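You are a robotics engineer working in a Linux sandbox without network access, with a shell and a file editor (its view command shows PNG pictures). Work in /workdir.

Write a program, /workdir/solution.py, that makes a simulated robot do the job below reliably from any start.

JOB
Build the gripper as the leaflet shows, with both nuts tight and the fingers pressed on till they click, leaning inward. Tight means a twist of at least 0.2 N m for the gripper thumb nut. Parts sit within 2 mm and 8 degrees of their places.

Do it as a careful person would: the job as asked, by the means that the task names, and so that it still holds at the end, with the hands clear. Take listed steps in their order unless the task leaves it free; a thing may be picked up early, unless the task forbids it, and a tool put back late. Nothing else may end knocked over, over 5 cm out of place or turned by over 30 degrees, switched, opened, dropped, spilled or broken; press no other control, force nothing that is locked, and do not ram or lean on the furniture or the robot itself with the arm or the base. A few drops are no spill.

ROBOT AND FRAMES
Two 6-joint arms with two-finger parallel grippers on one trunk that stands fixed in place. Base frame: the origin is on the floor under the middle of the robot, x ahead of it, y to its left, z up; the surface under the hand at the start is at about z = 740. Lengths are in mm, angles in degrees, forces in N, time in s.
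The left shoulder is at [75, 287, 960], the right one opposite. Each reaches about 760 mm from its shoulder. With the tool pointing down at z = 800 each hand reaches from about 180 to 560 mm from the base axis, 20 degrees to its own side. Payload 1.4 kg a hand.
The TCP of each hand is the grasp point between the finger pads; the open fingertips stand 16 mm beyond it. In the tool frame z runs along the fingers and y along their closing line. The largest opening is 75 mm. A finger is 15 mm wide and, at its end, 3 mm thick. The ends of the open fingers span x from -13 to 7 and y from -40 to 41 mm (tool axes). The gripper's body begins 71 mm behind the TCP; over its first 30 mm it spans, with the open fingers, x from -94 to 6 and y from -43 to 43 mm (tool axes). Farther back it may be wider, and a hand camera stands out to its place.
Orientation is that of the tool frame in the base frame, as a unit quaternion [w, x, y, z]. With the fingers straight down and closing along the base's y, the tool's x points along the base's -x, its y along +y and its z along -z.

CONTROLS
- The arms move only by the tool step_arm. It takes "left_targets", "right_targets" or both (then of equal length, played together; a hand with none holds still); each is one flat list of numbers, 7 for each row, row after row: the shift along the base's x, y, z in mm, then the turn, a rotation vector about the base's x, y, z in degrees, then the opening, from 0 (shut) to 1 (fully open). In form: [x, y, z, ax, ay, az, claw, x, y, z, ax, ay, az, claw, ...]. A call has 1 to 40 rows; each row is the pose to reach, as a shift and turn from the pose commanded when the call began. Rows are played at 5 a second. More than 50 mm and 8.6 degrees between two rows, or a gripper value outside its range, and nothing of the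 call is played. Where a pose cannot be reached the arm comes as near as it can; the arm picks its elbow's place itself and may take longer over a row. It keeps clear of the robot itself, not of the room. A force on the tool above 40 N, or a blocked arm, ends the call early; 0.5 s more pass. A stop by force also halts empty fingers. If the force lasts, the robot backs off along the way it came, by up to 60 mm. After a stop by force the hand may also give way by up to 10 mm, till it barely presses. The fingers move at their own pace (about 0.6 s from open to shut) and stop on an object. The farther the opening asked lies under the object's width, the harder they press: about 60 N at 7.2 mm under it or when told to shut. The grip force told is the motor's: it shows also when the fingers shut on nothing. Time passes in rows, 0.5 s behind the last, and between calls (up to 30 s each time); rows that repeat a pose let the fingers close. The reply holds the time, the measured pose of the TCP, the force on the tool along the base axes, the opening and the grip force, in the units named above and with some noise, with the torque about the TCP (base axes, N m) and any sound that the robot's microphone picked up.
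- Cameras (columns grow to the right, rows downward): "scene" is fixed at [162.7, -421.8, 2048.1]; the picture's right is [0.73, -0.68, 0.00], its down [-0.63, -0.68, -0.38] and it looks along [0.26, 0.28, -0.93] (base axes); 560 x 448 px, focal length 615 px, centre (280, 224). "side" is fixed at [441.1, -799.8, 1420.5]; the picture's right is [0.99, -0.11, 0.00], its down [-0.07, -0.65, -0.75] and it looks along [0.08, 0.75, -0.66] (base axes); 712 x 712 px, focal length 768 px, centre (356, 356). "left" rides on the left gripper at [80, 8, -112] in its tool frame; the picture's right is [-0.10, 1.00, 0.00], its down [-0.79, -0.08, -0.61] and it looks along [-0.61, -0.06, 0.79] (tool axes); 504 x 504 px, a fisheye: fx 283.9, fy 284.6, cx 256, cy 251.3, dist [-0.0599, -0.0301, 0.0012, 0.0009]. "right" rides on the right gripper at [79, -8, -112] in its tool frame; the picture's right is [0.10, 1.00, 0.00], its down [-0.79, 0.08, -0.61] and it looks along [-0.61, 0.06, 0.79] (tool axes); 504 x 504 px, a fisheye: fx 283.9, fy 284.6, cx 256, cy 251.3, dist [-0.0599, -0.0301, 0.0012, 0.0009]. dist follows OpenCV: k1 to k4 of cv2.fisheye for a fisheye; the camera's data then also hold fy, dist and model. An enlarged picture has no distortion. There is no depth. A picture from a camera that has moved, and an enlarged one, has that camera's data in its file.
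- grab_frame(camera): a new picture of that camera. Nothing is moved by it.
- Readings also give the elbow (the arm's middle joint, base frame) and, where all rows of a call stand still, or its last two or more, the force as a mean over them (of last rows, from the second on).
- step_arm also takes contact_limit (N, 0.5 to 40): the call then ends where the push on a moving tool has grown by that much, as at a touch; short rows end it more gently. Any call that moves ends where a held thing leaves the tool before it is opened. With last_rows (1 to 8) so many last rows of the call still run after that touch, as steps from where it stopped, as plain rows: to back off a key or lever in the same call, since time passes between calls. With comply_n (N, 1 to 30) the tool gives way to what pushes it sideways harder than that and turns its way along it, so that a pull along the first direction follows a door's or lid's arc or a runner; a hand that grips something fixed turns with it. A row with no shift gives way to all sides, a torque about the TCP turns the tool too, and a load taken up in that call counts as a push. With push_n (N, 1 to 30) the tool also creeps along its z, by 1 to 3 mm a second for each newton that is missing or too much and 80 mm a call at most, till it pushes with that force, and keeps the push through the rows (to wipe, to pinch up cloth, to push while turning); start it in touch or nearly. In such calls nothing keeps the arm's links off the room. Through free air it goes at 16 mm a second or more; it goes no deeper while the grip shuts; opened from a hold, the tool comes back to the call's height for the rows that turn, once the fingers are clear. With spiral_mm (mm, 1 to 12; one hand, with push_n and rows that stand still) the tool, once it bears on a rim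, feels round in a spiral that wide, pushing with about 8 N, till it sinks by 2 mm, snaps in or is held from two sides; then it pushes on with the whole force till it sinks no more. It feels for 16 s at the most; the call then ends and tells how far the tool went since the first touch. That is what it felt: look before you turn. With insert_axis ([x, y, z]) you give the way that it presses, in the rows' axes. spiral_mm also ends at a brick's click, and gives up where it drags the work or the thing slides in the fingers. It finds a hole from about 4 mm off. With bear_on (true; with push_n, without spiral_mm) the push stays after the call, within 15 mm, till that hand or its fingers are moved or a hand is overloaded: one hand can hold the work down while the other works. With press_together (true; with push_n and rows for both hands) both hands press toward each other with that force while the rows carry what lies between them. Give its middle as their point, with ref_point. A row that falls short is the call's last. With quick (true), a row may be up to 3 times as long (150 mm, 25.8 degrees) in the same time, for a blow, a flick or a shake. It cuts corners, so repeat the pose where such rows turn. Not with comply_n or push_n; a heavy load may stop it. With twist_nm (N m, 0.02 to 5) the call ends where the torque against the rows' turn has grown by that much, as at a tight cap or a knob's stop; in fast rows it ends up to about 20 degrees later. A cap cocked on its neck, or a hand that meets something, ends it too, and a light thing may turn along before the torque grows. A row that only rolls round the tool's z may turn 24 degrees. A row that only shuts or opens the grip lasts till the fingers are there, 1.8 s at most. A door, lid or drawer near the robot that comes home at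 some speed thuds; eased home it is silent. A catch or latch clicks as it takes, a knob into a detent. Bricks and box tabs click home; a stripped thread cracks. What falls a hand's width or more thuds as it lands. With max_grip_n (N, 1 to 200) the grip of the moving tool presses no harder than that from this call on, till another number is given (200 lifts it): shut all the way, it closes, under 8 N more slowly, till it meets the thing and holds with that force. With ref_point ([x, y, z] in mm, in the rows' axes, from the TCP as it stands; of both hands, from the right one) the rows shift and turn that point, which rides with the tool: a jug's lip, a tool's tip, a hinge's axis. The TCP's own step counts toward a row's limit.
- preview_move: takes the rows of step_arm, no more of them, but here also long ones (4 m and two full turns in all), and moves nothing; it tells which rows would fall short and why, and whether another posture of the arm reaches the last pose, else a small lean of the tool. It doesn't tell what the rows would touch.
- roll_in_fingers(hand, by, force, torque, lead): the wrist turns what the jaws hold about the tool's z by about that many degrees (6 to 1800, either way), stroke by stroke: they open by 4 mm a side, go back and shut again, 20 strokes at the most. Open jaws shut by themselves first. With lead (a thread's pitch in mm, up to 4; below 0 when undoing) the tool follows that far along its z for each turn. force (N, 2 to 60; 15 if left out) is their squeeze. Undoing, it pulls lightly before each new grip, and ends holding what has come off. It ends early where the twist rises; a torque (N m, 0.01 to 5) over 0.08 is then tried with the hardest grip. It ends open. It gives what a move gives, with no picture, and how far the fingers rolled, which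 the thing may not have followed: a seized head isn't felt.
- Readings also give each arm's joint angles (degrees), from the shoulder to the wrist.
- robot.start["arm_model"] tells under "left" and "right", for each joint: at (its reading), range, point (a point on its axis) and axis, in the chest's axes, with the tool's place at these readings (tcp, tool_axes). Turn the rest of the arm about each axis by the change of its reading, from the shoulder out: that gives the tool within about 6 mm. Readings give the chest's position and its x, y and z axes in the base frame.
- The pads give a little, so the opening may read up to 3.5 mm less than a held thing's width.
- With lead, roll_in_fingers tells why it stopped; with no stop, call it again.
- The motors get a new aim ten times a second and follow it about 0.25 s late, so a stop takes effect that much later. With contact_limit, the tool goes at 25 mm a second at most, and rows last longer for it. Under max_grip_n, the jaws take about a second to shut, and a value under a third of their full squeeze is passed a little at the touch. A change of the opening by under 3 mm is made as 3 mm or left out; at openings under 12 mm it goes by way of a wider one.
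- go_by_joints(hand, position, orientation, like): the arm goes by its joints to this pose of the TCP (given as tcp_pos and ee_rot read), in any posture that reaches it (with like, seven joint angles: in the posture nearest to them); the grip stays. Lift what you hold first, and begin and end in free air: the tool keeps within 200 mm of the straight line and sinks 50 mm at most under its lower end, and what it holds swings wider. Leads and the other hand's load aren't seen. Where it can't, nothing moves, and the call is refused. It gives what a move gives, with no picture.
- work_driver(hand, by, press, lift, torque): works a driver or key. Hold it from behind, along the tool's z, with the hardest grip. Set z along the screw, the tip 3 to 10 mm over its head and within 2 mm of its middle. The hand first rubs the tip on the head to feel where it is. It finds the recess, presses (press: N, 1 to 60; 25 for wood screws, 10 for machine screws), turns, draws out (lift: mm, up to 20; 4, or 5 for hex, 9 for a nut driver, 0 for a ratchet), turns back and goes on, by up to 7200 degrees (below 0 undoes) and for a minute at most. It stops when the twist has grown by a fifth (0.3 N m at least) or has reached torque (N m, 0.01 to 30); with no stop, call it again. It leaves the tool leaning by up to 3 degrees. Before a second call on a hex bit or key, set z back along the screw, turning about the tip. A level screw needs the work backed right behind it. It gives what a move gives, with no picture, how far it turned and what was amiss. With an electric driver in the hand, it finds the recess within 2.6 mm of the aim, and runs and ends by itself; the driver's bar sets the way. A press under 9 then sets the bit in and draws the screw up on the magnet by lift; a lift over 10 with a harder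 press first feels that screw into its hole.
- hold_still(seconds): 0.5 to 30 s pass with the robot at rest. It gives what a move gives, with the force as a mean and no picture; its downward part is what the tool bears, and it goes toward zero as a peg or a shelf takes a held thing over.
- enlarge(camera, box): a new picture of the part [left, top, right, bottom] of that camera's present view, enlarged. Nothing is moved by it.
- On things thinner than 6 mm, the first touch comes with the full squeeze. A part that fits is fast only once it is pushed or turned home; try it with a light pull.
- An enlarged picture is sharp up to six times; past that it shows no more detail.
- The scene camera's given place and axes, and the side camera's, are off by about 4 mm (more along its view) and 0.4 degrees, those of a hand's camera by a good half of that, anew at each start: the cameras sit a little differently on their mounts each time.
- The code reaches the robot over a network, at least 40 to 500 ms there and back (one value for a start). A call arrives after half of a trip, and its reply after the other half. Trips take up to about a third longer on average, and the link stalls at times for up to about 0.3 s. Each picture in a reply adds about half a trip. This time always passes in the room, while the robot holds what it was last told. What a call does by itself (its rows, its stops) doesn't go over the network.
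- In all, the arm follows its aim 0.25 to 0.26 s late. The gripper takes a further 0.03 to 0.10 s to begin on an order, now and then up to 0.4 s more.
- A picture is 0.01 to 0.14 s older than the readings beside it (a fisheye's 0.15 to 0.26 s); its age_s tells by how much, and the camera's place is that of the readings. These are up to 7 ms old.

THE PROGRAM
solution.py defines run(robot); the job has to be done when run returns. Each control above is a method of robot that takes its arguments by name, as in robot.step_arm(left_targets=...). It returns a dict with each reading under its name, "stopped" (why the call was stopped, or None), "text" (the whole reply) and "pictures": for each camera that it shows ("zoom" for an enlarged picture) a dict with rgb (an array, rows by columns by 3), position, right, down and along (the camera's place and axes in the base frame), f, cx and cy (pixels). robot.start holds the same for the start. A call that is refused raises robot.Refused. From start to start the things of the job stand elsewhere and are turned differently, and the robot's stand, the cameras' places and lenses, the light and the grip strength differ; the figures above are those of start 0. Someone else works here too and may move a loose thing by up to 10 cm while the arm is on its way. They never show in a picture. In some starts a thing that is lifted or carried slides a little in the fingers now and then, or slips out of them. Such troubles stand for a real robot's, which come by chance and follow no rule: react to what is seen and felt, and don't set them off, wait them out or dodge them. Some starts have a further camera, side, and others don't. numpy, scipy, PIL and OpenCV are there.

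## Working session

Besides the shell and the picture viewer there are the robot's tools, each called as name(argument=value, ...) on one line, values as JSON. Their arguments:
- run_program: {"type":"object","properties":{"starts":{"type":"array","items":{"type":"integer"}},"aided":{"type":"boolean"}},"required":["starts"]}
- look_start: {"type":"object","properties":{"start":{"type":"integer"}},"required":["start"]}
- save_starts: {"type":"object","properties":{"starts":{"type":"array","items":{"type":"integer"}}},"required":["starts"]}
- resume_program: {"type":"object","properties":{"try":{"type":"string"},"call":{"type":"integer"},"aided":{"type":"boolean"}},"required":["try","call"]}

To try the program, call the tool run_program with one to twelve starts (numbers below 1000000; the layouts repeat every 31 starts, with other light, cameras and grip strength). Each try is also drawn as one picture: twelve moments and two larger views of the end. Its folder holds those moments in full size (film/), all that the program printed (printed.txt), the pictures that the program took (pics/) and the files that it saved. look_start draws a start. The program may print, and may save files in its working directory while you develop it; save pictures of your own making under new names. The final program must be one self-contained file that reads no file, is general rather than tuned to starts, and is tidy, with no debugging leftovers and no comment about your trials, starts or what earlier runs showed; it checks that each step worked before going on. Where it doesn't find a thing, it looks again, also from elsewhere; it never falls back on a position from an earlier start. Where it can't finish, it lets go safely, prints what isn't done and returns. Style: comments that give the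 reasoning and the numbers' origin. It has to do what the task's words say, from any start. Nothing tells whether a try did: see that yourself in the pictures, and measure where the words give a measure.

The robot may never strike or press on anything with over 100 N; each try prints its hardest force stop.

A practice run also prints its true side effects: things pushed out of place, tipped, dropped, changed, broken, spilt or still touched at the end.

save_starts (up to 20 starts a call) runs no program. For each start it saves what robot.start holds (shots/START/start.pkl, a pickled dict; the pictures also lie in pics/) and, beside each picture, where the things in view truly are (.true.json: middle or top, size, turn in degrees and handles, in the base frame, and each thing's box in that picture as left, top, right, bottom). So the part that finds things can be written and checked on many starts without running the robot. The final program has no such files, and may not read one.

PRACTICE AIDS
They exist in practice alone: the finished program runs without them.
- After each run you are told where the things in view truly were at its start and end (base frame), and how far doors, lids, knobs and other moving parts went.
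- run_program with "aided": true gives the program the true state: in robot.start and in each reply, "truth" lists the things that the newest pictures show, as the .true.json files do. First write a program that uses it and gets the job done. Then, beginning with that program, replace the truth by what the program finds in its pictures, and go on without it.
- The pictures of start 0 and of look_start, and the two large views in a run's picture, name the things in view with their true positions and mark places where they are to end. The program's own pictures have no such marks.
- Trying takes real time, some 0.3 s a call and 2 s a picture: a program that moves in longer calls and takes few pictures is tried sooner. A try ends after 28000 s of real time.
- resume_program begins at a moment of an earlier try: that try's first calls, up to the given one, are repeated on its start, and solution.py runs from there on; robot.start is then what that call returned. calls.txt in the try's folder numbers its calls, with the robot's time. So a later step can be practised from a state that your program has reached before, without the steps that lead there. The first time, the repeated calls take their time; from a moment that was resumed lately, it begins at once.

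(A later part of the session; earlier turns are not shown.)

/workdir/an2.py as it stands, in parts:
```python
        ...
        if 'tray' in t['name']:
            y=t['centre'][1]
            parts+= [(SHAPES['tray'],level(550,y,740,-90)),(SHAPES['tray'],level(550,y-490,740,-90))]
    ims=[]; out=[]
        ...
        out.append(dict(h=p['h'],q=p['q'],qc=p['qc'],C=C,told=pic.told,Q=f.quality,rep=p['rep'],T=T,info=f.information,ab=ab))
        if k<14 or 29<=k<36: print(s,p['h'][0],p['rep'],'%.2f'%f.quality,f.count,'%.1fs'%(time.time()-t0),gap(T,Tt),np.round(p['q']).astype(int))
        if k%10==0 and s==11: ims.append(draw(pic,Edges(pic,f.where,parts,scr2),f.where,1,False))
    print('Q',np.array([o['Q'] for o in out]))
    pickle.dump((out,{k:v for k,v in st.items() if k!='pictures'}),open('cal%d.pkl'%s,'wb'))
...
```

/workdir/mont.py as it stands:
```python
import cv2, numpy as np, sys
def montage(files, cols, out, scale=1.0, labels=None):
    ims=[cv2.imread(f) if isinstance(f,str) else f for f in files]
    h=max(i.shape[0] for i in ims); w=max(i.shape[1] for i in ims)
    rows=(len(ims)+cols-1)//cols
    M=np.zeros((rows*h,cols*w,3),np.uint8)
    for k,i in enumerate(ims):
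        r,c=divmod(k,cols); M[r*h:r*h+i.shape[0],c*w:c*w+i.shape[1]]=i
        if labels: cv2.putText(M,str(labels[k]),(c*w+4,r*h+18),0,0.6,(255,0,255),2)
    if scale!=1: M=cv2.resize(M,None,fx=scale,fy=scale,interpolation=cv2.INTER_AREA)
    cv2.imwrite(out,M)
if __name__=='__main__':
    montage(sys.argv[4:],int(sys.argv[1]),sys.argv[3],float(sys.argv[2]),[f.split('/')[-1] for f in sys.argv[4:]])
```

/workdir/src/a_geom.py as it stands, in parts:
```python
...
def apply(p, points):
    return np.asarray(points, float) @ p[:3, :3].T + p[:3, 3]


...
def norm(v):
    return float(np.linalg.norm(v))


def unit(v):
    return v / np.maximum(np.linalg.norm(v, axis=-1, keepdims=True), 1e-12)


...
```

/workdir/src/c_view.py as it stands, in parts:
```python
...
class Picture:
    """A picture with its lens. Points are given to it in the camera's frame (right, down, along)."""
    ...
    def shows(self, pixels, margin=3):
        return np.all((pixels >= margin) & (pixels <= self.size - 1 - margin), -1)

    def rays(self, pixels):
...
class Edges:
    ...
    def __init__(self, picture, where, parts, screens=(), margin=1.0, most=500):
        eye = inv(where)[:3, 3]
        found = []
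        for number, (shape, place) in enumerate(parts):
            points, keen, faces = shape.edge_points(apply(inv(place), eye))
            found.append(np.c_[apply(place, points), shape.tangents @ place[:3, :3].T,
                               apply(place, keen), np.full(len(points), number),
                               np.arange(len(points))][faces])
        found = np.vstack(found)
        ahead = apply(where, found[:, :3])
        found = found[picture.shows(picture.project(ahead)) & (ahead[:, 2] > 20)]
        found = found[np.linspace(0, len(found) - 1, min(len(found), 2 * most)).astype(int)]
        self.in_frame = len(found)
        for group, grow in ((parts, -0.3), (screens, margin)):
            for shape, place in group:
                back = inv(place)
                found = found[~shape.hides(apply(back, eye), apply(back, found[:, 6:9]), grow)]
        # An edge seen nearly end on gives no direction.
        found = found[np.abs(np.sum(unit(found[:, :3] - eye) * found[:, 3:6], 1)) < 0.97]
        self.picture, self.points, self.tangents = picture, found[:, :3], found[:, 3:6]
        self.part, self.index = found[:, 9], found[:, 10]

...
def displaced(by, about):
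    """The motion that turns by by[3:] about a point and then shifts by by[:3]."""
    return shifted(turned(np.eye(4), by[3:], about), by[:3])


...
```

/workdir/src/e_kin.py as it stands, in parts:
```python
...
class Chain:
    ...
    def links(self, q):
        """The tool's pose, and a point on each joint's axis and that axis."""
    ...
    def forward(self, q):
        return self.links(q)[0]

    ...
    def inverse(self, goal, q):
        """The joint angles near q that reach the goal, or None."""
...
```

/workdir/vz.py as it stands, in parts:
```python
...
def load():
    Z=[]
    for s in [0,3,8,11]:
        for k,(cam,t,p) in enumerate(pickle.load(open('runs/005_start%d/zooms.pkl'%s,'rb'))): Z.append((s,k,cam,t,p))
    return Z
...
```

View /workdir/pics/m.png

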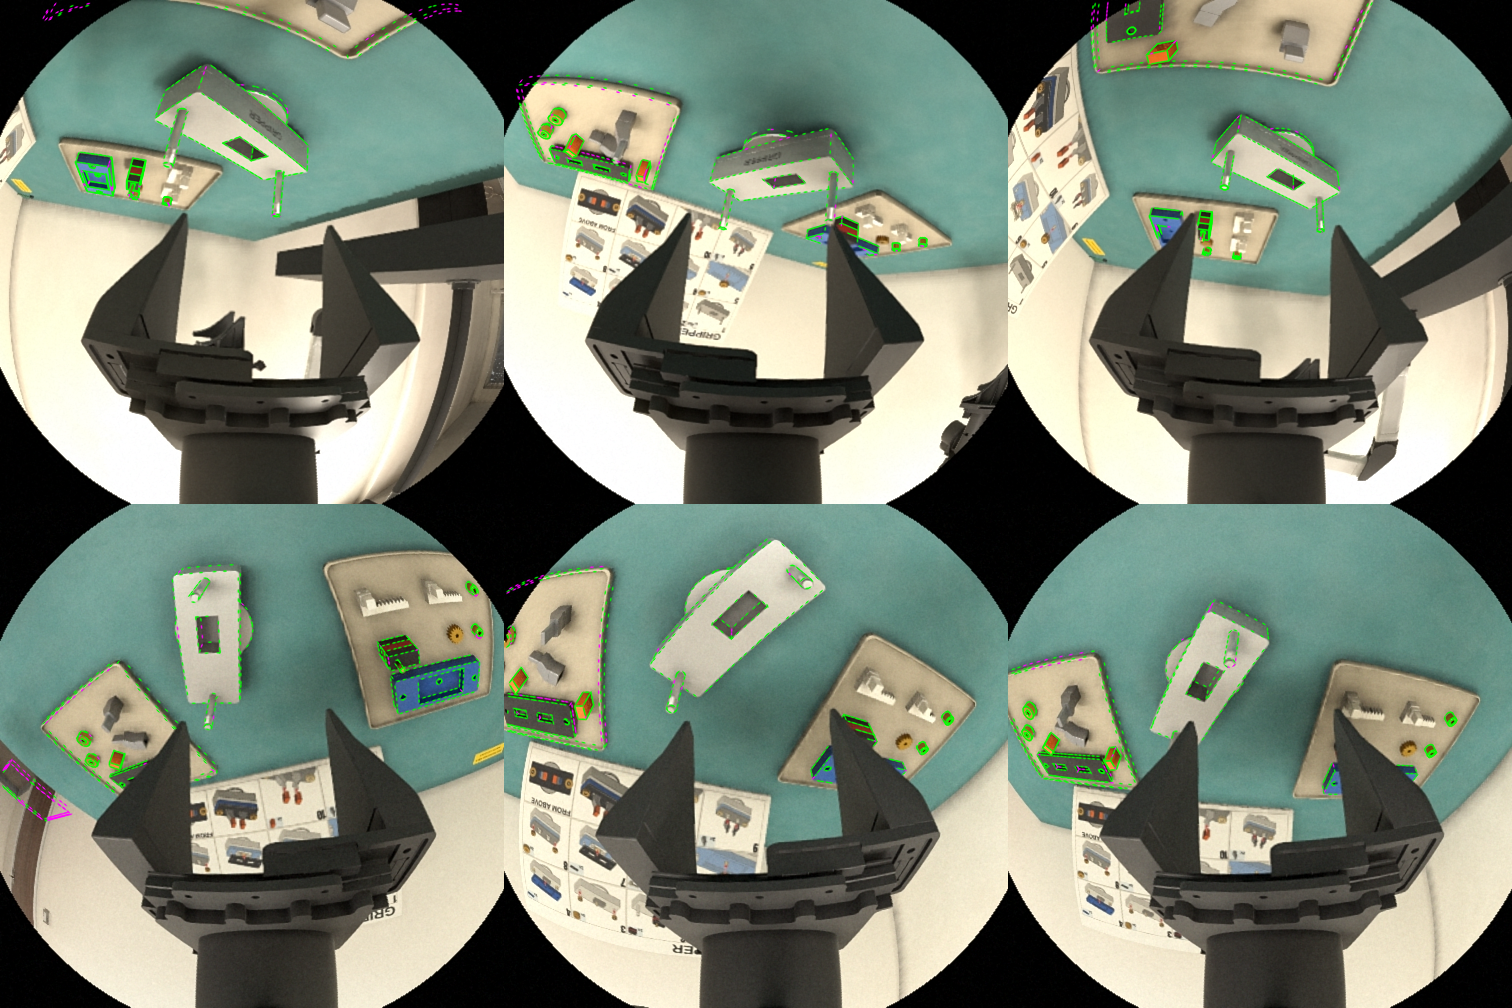

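```bash
cd /workdir; python3 - <<'EOF'
s=open('src/c_view.py').read()
s=s.replace('''        return np.all((pixels >= margin) & (pixels <= self.size - 1 - margin), -1)
''','''        inside = np.all((pixels >= margin) & (pixels <= self.size - 1 - margin), -1)
        if self.is_fisheye:      # its picture is round
            inside &= np.linalg.norm((pixels - self.centre) / self.focal, axis=-1) < 0.9
        return inside
''').replace("(ahead[:, 2] > 20)]","(ahead[:, 2] > 20)\n                      & (unit(ahead)[:, 2] > 0.35)]")
open('src/c_view.py','w').write(s)
s=open('an2.py').read()
s=s.replace("y=t['centre'][1]\n","y=t['centre'][1]+(490 if 'finger' in t['name'] else 0)\n").replace("        if k<14 or 29<=k<36: print","        if 0: print").replace("print('Q'","print('Q',min(o['Q'] for o in out)) #")
open('an2.py','w').write(s)
EOF
python3 an2.py; cat > an3.py <<'EOF'
from devarm import *
import pickle
from scipy.optimize import least_squares
np.set_printoptions(precision=2,suppress=True,linewidth=170)
def grav(ch,q):
    T,P,A=ch.links(q)
    m=[(0.5*(P[1]+P[2]),1.47,1),(0.5*(P[2]+P[3]),1.0,2),(P[4],0.47,3),(P[5],0.4,4),(apply(T,[-44,0,-90]),0.8,5)]
    return np.array([sum(np.cross((c-P[j])/1000,[0,0,-9.81*w])@A[j] for c,w,k in m if k>=j) for j in range(6)])
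for s in (11,38):
    out,st=pickle.load(open('cal%d.pkl'%s,'rb'))
    for h in ('right','left'):
        O=[o for o in out if o['h']==h and o['Q']>0.52]; ch=Chain(st,h)
        M=inv(Chain(st,h).tool)@Picture(pickle.load(open('runs/007_start%d/log.pkl'%s,'rb'))[2]['pictures'][h]).told
        G=np.array([grav(ch,o['q']) for o in O]); D=np.array([np.clip((o['qc']-o['q'])/.15,-1,1) for o in O])
        for mode in ('off','off+g','off+g+bl','off+g+bl+sc'):
            def dq(x,i): return x[:6]+('g' in mode)*x[12:18]*G[i]+('bl' in mode)*x[18:24]*D[i]+('sc' in mode)*x[24:30]*(O[i]['q']-[35,30,80,50,90,0])/60
            def res(x,pr=True):
                r=np.array([gap(ch.forward(o['q']+dq(x,i)),o['C']@inv(M@displaced(x[6:12],np.zeros(3)))) for i,o in enumerate(O)])
                return np.r_[(r*[1,1,1,4,4,4]).ravel(),x[:6]/5,x[6:9]/3,x[9:12]/.3,x[12:]/1] if pr else r
            x=least_squares(res,np.zeros(30),loss='soft_l1').x
            print(s,h,mode,'rms',res(x,False).std(0),'| off',x[:6],'mount',x[6:12],'g',x[12:18],'bl',x[18:24],'sc',x[24:30]) if mode=='off+g+bl+sc' else print(s,h,mode,'rms',res(x,False).std(0))
            if mode=='off+g+bl' and s==11 and h=='right':
                for i,o in enumerate(O[:14]):
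                    Tt=o['C']@inv(M@displaced(x[6:12],np.zeros(3))); print('   ',o['rep'],ch.inverse(Tt,o['q'])-o['q'],'q',np.round(o['q']),'G',G[i][1:],'D',np.round(D[i]))
EOF
python3 an3.py
```

```text
Q 0.5901842713356018
Q 0.5489445924758911
11 right off rms [2.18 2.15 2.97 0.15 0.15 0.23]
11 right off+g rms [1.62 2.   2.08 0.26 0.19 0.24]
11 right off+g+bl rms [1.22 1.85 2.02 0.25 0.19 0.18]
    0 [-0.36  3.39 -4.73  4.45 -0.36 -6.88] q [ 16.  41.  74.  65.  46. -91.] G [11.23  5.44  0.18  0.51 -0.  ] D [-1.  1. -1.  1. -1. -1.]
    0 [-0.75  3.04 -3.49  3.74 -0.23 -7.08] q [ 24.  33.  78.  66.  60. -83.] G [10.46  5.6   0.28  0.37 -0.  ] D [ 1. -1. -0.  1.  1.  1.]
    0 [-0.67  3.74 -4.96  4.66 -0.13 -7.14] q [40. 50. 49. 66. 95. 19.] G [12.78  6.04  0.69 -0.06 -0.  ] D [ 1.  1. -1.  1.  1.  1.]
    1 [-0.34  3.68 -4.92  4.66 -0.05 -7.12] q [40. 51. 47. 67. 95. 19.] G [12.83  6.02  0.68 -0.07 -0.  ] D [-1.  1. -1.  1. -1.  1.]
    0 [-1.31  3.16 -2.26  2.2   0.32 -7.82] q [ 63.  41.  72.  65. 135.  88.] G [11.33  5.54  0.24 -0.52 -0.  ] D [ 1.  1. -1.  1.  1.  1.]
    0 [-0.23  4.34 -5.95  5.04  0.14 -6.58] q [ 39.  46.  55.  75. 105.  76.] G [11.99  5.69  0.33 -0.19 -0.  ] D [ 1.  1. -1.  1. -1. -1.]
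    0 [-0.45  2.48 -1.97  2.84 -0.3  -7.26] q [ 33.  24.  97.  31.  84. -11.] G [ 9.8   6.23  1.09  0.07 -0.  ] D [-1. -1.  1. -1. -1. -1.]
    1 [-0.49  2.48 -1.99  2.89 -0.37 -7.27] q [ 33.  24.  97.  30.  84. -11.] G [ 9.79  6.26  1.11  0.07 -0.  ] D [-1. -1.  1.  1. -1. -1.]
    0 [-0.44  2.84 -3.48  3.9  -0.48 -7.03] q [ 30.  40.  64.  61.  85. -17.] G [11.7   6.06  0.69  0.06 -0.  ] D [-1.  1. -1.  1.  1. -1.]
    0 [-0.93  2.75 -2.18  2.85 -0.36 -7.55] q [ 46.  32.  92.  30. 104.  26.] G [10.72  6.03  1.   -0.16 -0.  ] D [ 0. -1. -0. -0.  1.  1.]
    0 [-1.25  2.99 -0.87  0.84 -0.73 -8.08] q [ 50.   1. 132.   8. 112.  25.] G [ 6.17  6.01  1.33 -0.22 -0.  ] D [ 1. -1.  1. -1.  1. -1.]
    1 [-1.08  2.96 -0.84  0.87 -0.88 -8.19] q [ 50.   1. 134.   7. 112.  25.] G [ 6.05  5.95  1.33 -0.22 -0.  ] D [-1. -1. -1.  1.  1. -1.]
    0 [-0.85  2.34 -1.37  2.34 -0.74 -7.78] q [ 38.   4. 118.  28.  91.   2.] G [ 6.84  6.26  1.15 -0.01 -0.  ] D [-1.  1. -1.  1. -1. -1.]
    0 [-0.87  2.94 -2.08  2.42  0.09 -7.37] q [ 50.  24.  96.  48. 117.  63.] G [ 9.31  5.79  0.61 -0.32 -0.  ] D [ 1.  1. -1.  1.  1.  1.]
11 right off+g+bl+sc rms [0.68 1.11 1.79 0.18 0.15 0.22] | off [-0.68  4.05 -8.89  3.84 -0.33 -7.28] mount [-1.93 -0.8  -2.18  0.57  0.17  0.16] g [ 0.   -0.1   0.86  0.11 -0.31  0.  ] bl [-0.17 -0.07  0.01 -0.   -0.01 -0.01] sc [-0.95  1.99  2.06  1.73  0.36 -0.28]
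11 left off rms [1.01 2.05 2.04 0.15 0.21 0.14]
11 left off+g rms [1.01 1.96 1.16 0.21 0.23 0.14]
11 left off+g+bl rms [0.7  1.77 1.12 0.21 0.21 0.09]
11 left off+g+bl+sc rms [1.21 1.06 0.93 0.17 0.22 0.15] | off [-1.65  2.6  -7.24  3.31 -1.71  0.95] mount [ 0.75  4.43 -3.02 -0.05 -0.26 -0.22] g [-0.   -0.07  0.95 -1.02 -0.11 -0.  ] bl [-0.15 -0.05  0.   -0.   -0.05 -0.03] sc [-0.83  0.76  0.83  0.39  0.15 -0.08]
38 right off rms [0.62 0.77 1.31 0.07 0.11 0.15]
38 right off+g rms [0.61 0.81 1.02 0.07 0.11 0.15]
38 right off+g+bl rms [0.37 0.48 0.83 0.07 0.12 0.09]
38 right off+g+bl+sc rms [0.32 0.4  0.8  0.07 0.11 0.1 ] | off [-0.74 -1.95  0.54 -0.75 -0.9   3.97] mount [-1.15 -0.65 -0.79 -0.08  0.13  0.15] g [-0.    0.09  0.13  0.07 -0.13  0.  ] bl [-0.14 -0.09 -0.    0.01 -0.03 -0.03] sc [ 0.58 -0.2  -0.27 -0.3   0.02  0.08]
38 left off rms [1.2  1.67 2.26 0.11 0.16 0.18]
38 left off+g rms [1.02 1.71 1.4  0.18 0.2  0.18]
38 left off+g+bl rms [0.74 1.19 1.2  0.19 0.21 0.15]
38 left off+g+bl+sc rms [0.74 0.7  1.06 0.16 0.14 0.15] | off [-0.51  1.51 -6.33  2.97  0.56 -1.76] mount [-0.15  0.7   0.41 -0.01 -0.24 -0.15] g [ 0.    0.01  0.74 -0.5   0.08 -0.  ] bl [-0.17 -0.1  -0.03 -0.01 -0.06 -0.  ] sc [-0.44  0.55  1.27  0.75  0.07 -0.19]
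```

```bash
cd /workdir && ls -la . src runs | head -100 && wc -l src/*.py *.py
```

```text
.:
total 224
drwxr-xr-x  8 agent agent  4096 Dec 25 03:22 .
drwxr-xr-x 22 root  root   4096 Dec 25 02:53 ..
drwxr-xr-x  2 agent agent  4096 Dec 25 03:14 __pycache__
-rw-r--r--  1 agent agent   713 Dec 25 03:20 an1.py
-rw-r--r--  1 agent agent  2194 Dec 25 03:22 an2.py
-rw-r--r--  1 agent agent  1816 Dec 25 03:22 an3.py
-rw-r--r--  1 agent agent 66973 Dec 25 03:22 cal11.pkl
-rw-r--r--  1 agent agent 66978 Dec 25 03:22 cal38.pkl
-rw-r--r--  1 agent agent  1647 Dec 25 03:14 devarm.py
-rw-r--r--  1 agent agent  3442 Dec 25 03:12 dimfit.py
-rw-r--r--  1 agent agent  1752 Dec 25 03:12 dims1.py
-rw-r--r--  1 agent agent  1835 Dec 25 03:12 dims2.py
-rw-r--r--  1 agent agent  1508 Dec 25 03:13 dims3.py
-rw-r--r--  1 agent agent   884 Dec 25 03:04 kin0.py
-rw-r--r--  1 agent agent   728 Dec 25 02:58 mont.py
drwxr-xr-x  2 agent agent  4096 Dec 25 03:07 pics
-rw-r--r--  1 agent agent   799 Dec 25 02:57 rect_leaf.py
drwxr-xr-x 12 agent agent  4096 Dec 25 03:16 runs
drwxr-xr-x 33 agent agent  4096 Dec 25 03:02 shots
-rw-r--r--  1 agent agent  2653 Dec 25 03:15 solution.py
drwxr-xr-x  3 agent agent  4096 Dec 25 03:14 src
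drwxr-xr-x  3 agent agent  4096 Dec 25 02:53 start0
-rw-r--r--  1 agent agent   790 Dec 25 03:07 vz.py
-rw-r--r--  1 agent agent   829 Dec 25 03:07 vz2.py

runs:
total 48
drwxr-xr-x 12 agent agent 4096 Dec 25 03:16 .
drwxr-xr-x  8 agent agent 4096 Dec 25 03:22 ..
drwxr-xr-x  4 agent agent 4096 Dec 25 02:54 001_start0
drwxr-xr-x  4 agent agent 4096 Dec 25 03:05 004_start0
drwxr-xr-x  4 agent agent 4096 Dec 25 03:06 005_start0
drwxr-xr-x  4 agent agent 4096 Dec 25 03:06 005_start11
drwxr-xr-x  4 agent agent 4096 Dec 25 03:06 005_start3
drwxr-xr-x  4 agent agent 4096 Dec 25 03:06 005_start8
drwxr-xr-x  4 agent agent 4096 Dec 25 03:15 006_start11
drwxr-xr-x  4 agent agent 4096 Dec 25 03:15 006_start40
drwxr-xr-x  4 agent agent 4096 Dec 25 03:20 007_start11
drwxr-xr-x  4 agent agent 4096 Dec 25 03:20 007_start38

src:
total 48
drwxr-xr-x 3 agent agent  4096 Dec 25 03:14 .
drwxr-xr-x 8 agent agent  4096 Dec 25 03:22 ..
drwxr-xr-x 2 agent agent  4096 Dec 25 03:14 __pycache__
-rw-r--r-- 1 agent agent  1973 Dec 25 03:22 a_geom.py
-rw-r--r-- 1 agent agent  7909 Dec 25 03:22 b_shape.py
-rw-r--r-- 1 agent agent 13349 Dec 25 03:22 c_view.py
-rw-r--r-- 1 agent agent  3003 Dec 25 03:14 d_parts.py
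-rw-r--r-- 1 agent agent  2312 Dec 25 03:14 e_kin.py
   80 src/a_geom.py
  156 src/b_shape.py
  240 src/c_view.py
   59 src/d_parts.py
   51 src/e_kin.py
   13 an1.py
   35 an2.py
   24 an3.py
   31 devarm.py
   63 dimfit.py
   25 dims1.py
   30 dims2.py
   20 dims3.py
   18 kin0.py
   13 mont.py
   16 rect_leaf.py
   51 solution.py
   16 vz.py
   14 vz2.py
  955 total
```

```bash
cd /workdir && cat src/a_geom.py src/b_shape.py
```

```text
import cv2
import numpy as np
from scipy.spatial import ConvexHull
from scipy.spatial.transform import Rotation

# ---------------------------------------------------------------------------------------------
# Rigid poses: 4 x 4 matrices in mm. Angles are in degrees wherever they are written down.
# ---------------------------------------------------------------------------------------------
X, Y, Z = np.eye(3)


def rot(vector):
    """The turn about a vector by its length in degrees."""
    return cv2.Rodrigues(np.radians(np.asarray(vector, float)))[0]


def rotvec(matrix):
    return np.degrees(Rotation.from_matrix(matrix[:3, :3]).as_rotvec())


def pose(place=(0, 0, 0), turn=None):
    out = np.eye(4)
    out[:3, 3] = place
    if turn is not None:
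        out[:3, :3] = turn
    return out


def level(x, y, z, yaw=0.0):
    return pose((x, y, z), rot(Z * yaw))


def inv(p):
    return pose(-p[:3, :3].T @ p[:3, 3], p[:3, :3].T)


def apply(p, points):
    return np.asarray(points, float) @ p[:3, :3].T + p[:3, 3]


def shifted(p, by):
    return pose(p[:3, 3] + by, p[:3, :3])


def turned(p, vector, about):
    """The pose after a turn about a point."""
    turn = rot(vector)
    return pose(about + turn @ (p[:3, 3] - about), turn @ p[:3, :3])


def norm(v):
    return float(np.linalg.norm(v))


def unit(v):
    return v / np.maximum(np.linalg.norm(v, axis=-1, keepdims=True), 1e-12)


def wrap(angle, period=360.0):
    return (angle + period / 2) % period - period / 2


def yaw_of(p):
    return float(np.degrees(np.arctan2(p[1, 0], p[0, 0])))


def angle_between(a, b):
    return float(np.degrees(np.arccos(np.clip(unit(a) @ unit(b), -1, 1))))


def gap(a, b):
    """From pose a to pose b: the shift (mm) and the turn (degrees), in the outer frame's axes."""
    return np.r_[b[:3, 3] - a[:3, 3], rotvec(b[:3, :3] @ a[:3, :3].T)]


def moved(p, by):
    """The reverse of gap."""
    return pose(p[:3, 3] + by[:3], rot(by[3:]) @ p[:3, :3])


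from a_geom import *
# ---------------------------------------------------------------------------------------------
# Shapes: convex prisms, less convex holes. A shape knows its edges, to be fitted to pictures,
# and its volume, to tell what it hides and what it would touch.
# ---------------------------------------------------------------------------------------------
class Solid:
    """The convex hull of some corners."""

    def __init__(self, corners):
        self.corners = np.array(corners, float)
        planes = np.unique(np.round(ConvexHull(self.corners).equations, 5), axis=0)
        self.normals, self.offsets = planes[:, :3], -planes[:, 3]

    def depth(self, points):
        """How far points lie inside; negative outside."""
        return np.min(self.offsets - points @ self.normals.T, -1)

    def crossing(self, start, ways, grow):
        """Where the rays start + t * ways enter and leave the solid, grown by so many mm."""
        rate = ways @ self.normals.T
        rate = np.where(np.abs(rate) < 1e-9, 1e-9, rate)
        t = (self.offsets + grow - self.normals @ start) / rate
        return np.where(rate < 0, t, -np.inf).max(1), np.where(rate > 0, t, np.inf).min(1)

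    def edges(self, pitch):
        """Rows of [point, tangent, normal, other normal, radius, side]. side is +-1 for the two
        outlines of a cylinder, whose point lies on the axis, and 0 for a true edge."""
        on_face = np.abs(self.corners @ self.normals.T - self.offsets) < 0.01
        rows = []
        for i, j in zip(*np.triu_indices(len(self.corners), 1)):
            faces = self.normals[on_face[i] & on_face[j]]
            if len(faces) == 2:
                rows += edge_rows(self.corners[i], self.corners[j], *faces, pitch)
        return np.array(rows)


def edge_rows(a, b, n1, n2, pitch, radius=0.0, side=0):
    count = max(1, int(round(norm(b - a) / pitch + 0.01)))
    return [np.r_[a + s * (b - a), unit(b - a), n1, n2, radius, side]
            for s in (np.arange(count) + 0.5) / count]


class Prism(Solid):
    """A convex outline (counter-clockwise) drawn out from z0 to z1.

    corner and fillet are the radii of its upright and of its level edges; frame places it."""

    def __init__(self, outline, z0, z1, corner=0.0, fillet=0.0, frame=np.eye(4), is_round=False):
        super().__init__(apply(frame, [[*p, z] for z in (z0, z1) for p in outline]))
        self.outline, self.z0, self.z1 = np.array(outline, float), z0, z1
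        self.corner, self.fillet, self.frame, self.is_round = corner, fillet, frame, is_round

    def edges(self, pitch):
        ring = np.c_[self.outline, np.zeros(len(self.outline))]
        sides = np.cross(unit(np.roll(ring, -1, 0) - ring), Z)
        low, high = Z * (self.z0 + self.fillet), Z * (self.z1 - self.fillet)
        rows = []
        for i, (a, b, n) in enumerate(zip(ring, np.roll(ring, -1, 0), sides)):
            trim = unit(b - a) * self.corner
            for z, up in ((self.z0, -Z), (self.z1, Z)):
                rows += edge_rows(a + trim + Z * z, b - trim + Z * z, n, up, pitch, self.fillet)
            if not self.is_round:
                rows += edge_rows(a + low, a + high, sides[i - 1], n, pitch, self.corner)
        if self.is_round:
            middle = ring.mean(0)
            radius = sides[0] @ (ring[0] - middle)
            for side in (-1, 1):
                rows += edge_rows(middle + low, middle + high, X, X, pitch, radius, side)
        rows = np.array(rows)
        rows[:, :3] = apply(self.frame, rows[:, :3])
        rows[:, 3:12] = (rows[:, 3:12].reshape(-1, 3) @ self.frame[:3, :3].T).reshape(-1, 9)
        return rows


def box(x0, x1, y0, y1, z0, z1, corner=0.0, fillet=0.0, frame=np.eye(4)):
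    return Prism([[x0, y0], [x1, y0], [x1, y1], [x0, y1]], z0, z1, corner, fillet, frame)


def cylinder(x, y, diameter, z0, z1, fillet=0.0):
    count = int(np.clip(2 * diameter, 16, 40))
    angles = np.arange(count) * 2 * np.pi / count
    radius = diameter / 2 / np.cos(np.pi / count)
    outline = np.c_[x + radius * np.cos(angles), y + radius * np.sin(angles)]
    return Prism(outline, z0, z1, 0.0, fillet, is_round=True)


class Shape:
    """seams are prisms whose level edges show as lines on a flat face."""

    def __init__(self, solids, holes=(), seams=(), pitch=2.0):
        self.solids, self.holes = list(solids), list(holes)
        self.corners = np.vstack([s.corners for s in self.solids])
        self.middle = (self.corners.min(0) + self.corners.max(0)) / 2
        self.radius = np.linalg.norm(self.corners - self.middle, axis=1).max()
        rows = np.vstack([p.edges(pitch) for p in self.solids + self.holes])
        of_hole = np.arange(len(rows)) >= sum(len(p.edges(pitch)) for p in self.solids)
        # Round a true edge, matter fills clearly more or clearly less than half of a small circle.
        angles = np.radians(np.arange(2.5, 360, 5))
        across = np.cross(rows[:, 3:6], rows[:, 6:9])
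        probes = rows[:, None, :3] + 0.2 * (np.cos(angles)[:, None] * rows[:, None, 6:9]
                                            + np.sin(angles)[:, None] * across[:, None])
        filled = self.contains(probes).mean(1)
        is_outline = rows[:, 13] != 0
        keep = np.where(is_outline, ~of_hole, (np.abs(filled - 0.5) > 0.04) & (filled % 1 > 0))
        sharp = ~is_outline & (of_hole | (filled > 0.5))
        rows[sharp, 12] = 0
        rows = np.c_[rows, sharp][keep]
        for seam in seams:
            lines = seam.edges(pitch)
            lines = lines[np.abs(lines[:, 9:12] @ seam.frame[:3, 2]) > 0.9]
            rows = np.vstack([rows, np.c_[lines, np.ones(len(lines))]])
        self.points, self.tangents, self.n1, self.n2 = np.split(rows[:, :12], 4, 1)
        self.radii, self.side, self.sharp = rows[:, 12], rows[:, 13], rows[:, 14] > 0

    def contains(self, points):
        inside = np.any([s.depth(points) > 0 for s in self.solids], 0)
        for hole in self.holes:
            inside &= hole.depth(points) < 0
        return inside

    def hides(self, eye, points, grow=-0.3):
        """Which of the points can't be seen from the eye; both are in the shape's frame."""
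        ways = points - eye
        hidden = np.zeros(len(points), bool)
        to_middle = self.middle - eye
        near = np.linalg.norm(np.cross(unit(ways), to_middle), axis=1) < self.radius + grow + 1
        if not near.any():
            return hidden
        ways = ways[near]
        voids = [hole.crossing(eye, ways, 0.3) for hole in self.holes]
        for solid in self.solids:
            enter, leave = solid.crossing(eye, ways, grow)
            enter, leave = np.maximum(enter, 0), np.minimum(leave, 1)
            blocked = enter < leave
            for void_enter, void_leave in voids:
                blocked &= (enter < void_enter) | (leave > void_leave)
            hidden[near] |= blocked
        return hidden

    def edge_points(self, eye):
        """Where each edge shows to an eye, where it would if not rounded, and if it faces the eye."""
        view = unit(eye - self.points)
        facing1, facing2 = np.sum(view * self.n1, 1), np.sum(view * self.n2, 1)
        grazing = unit(np.cross(self.tangents, view))
        outward = unit(self.n1 + self.n2)
        is_round = self.side != 0
        sign = np.where(is_round, self.side, np.sign(np.sum(grazing * outward, 1)))
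        is_outline = is_round | ((facing1 > 0) != (facing2 > 0))
        # A rounded edge is a cylinder: its outline lies where the view grazes it.
        to_axis = outward / np.sum(outward * self.n1, 1, keepdims=True) * ~is_round[:, None]
        way = np.where(is_outline[:, None], grazing * sign[:, None], outward)
        points = self.points + self.radii[:, None] * (way - to_axis)
        faces = is_round | self.sharp | (np.maximum(facing1, facing2) > 0.02)
        return points, np.where(is_round[:, None], points, self.points), faces
```

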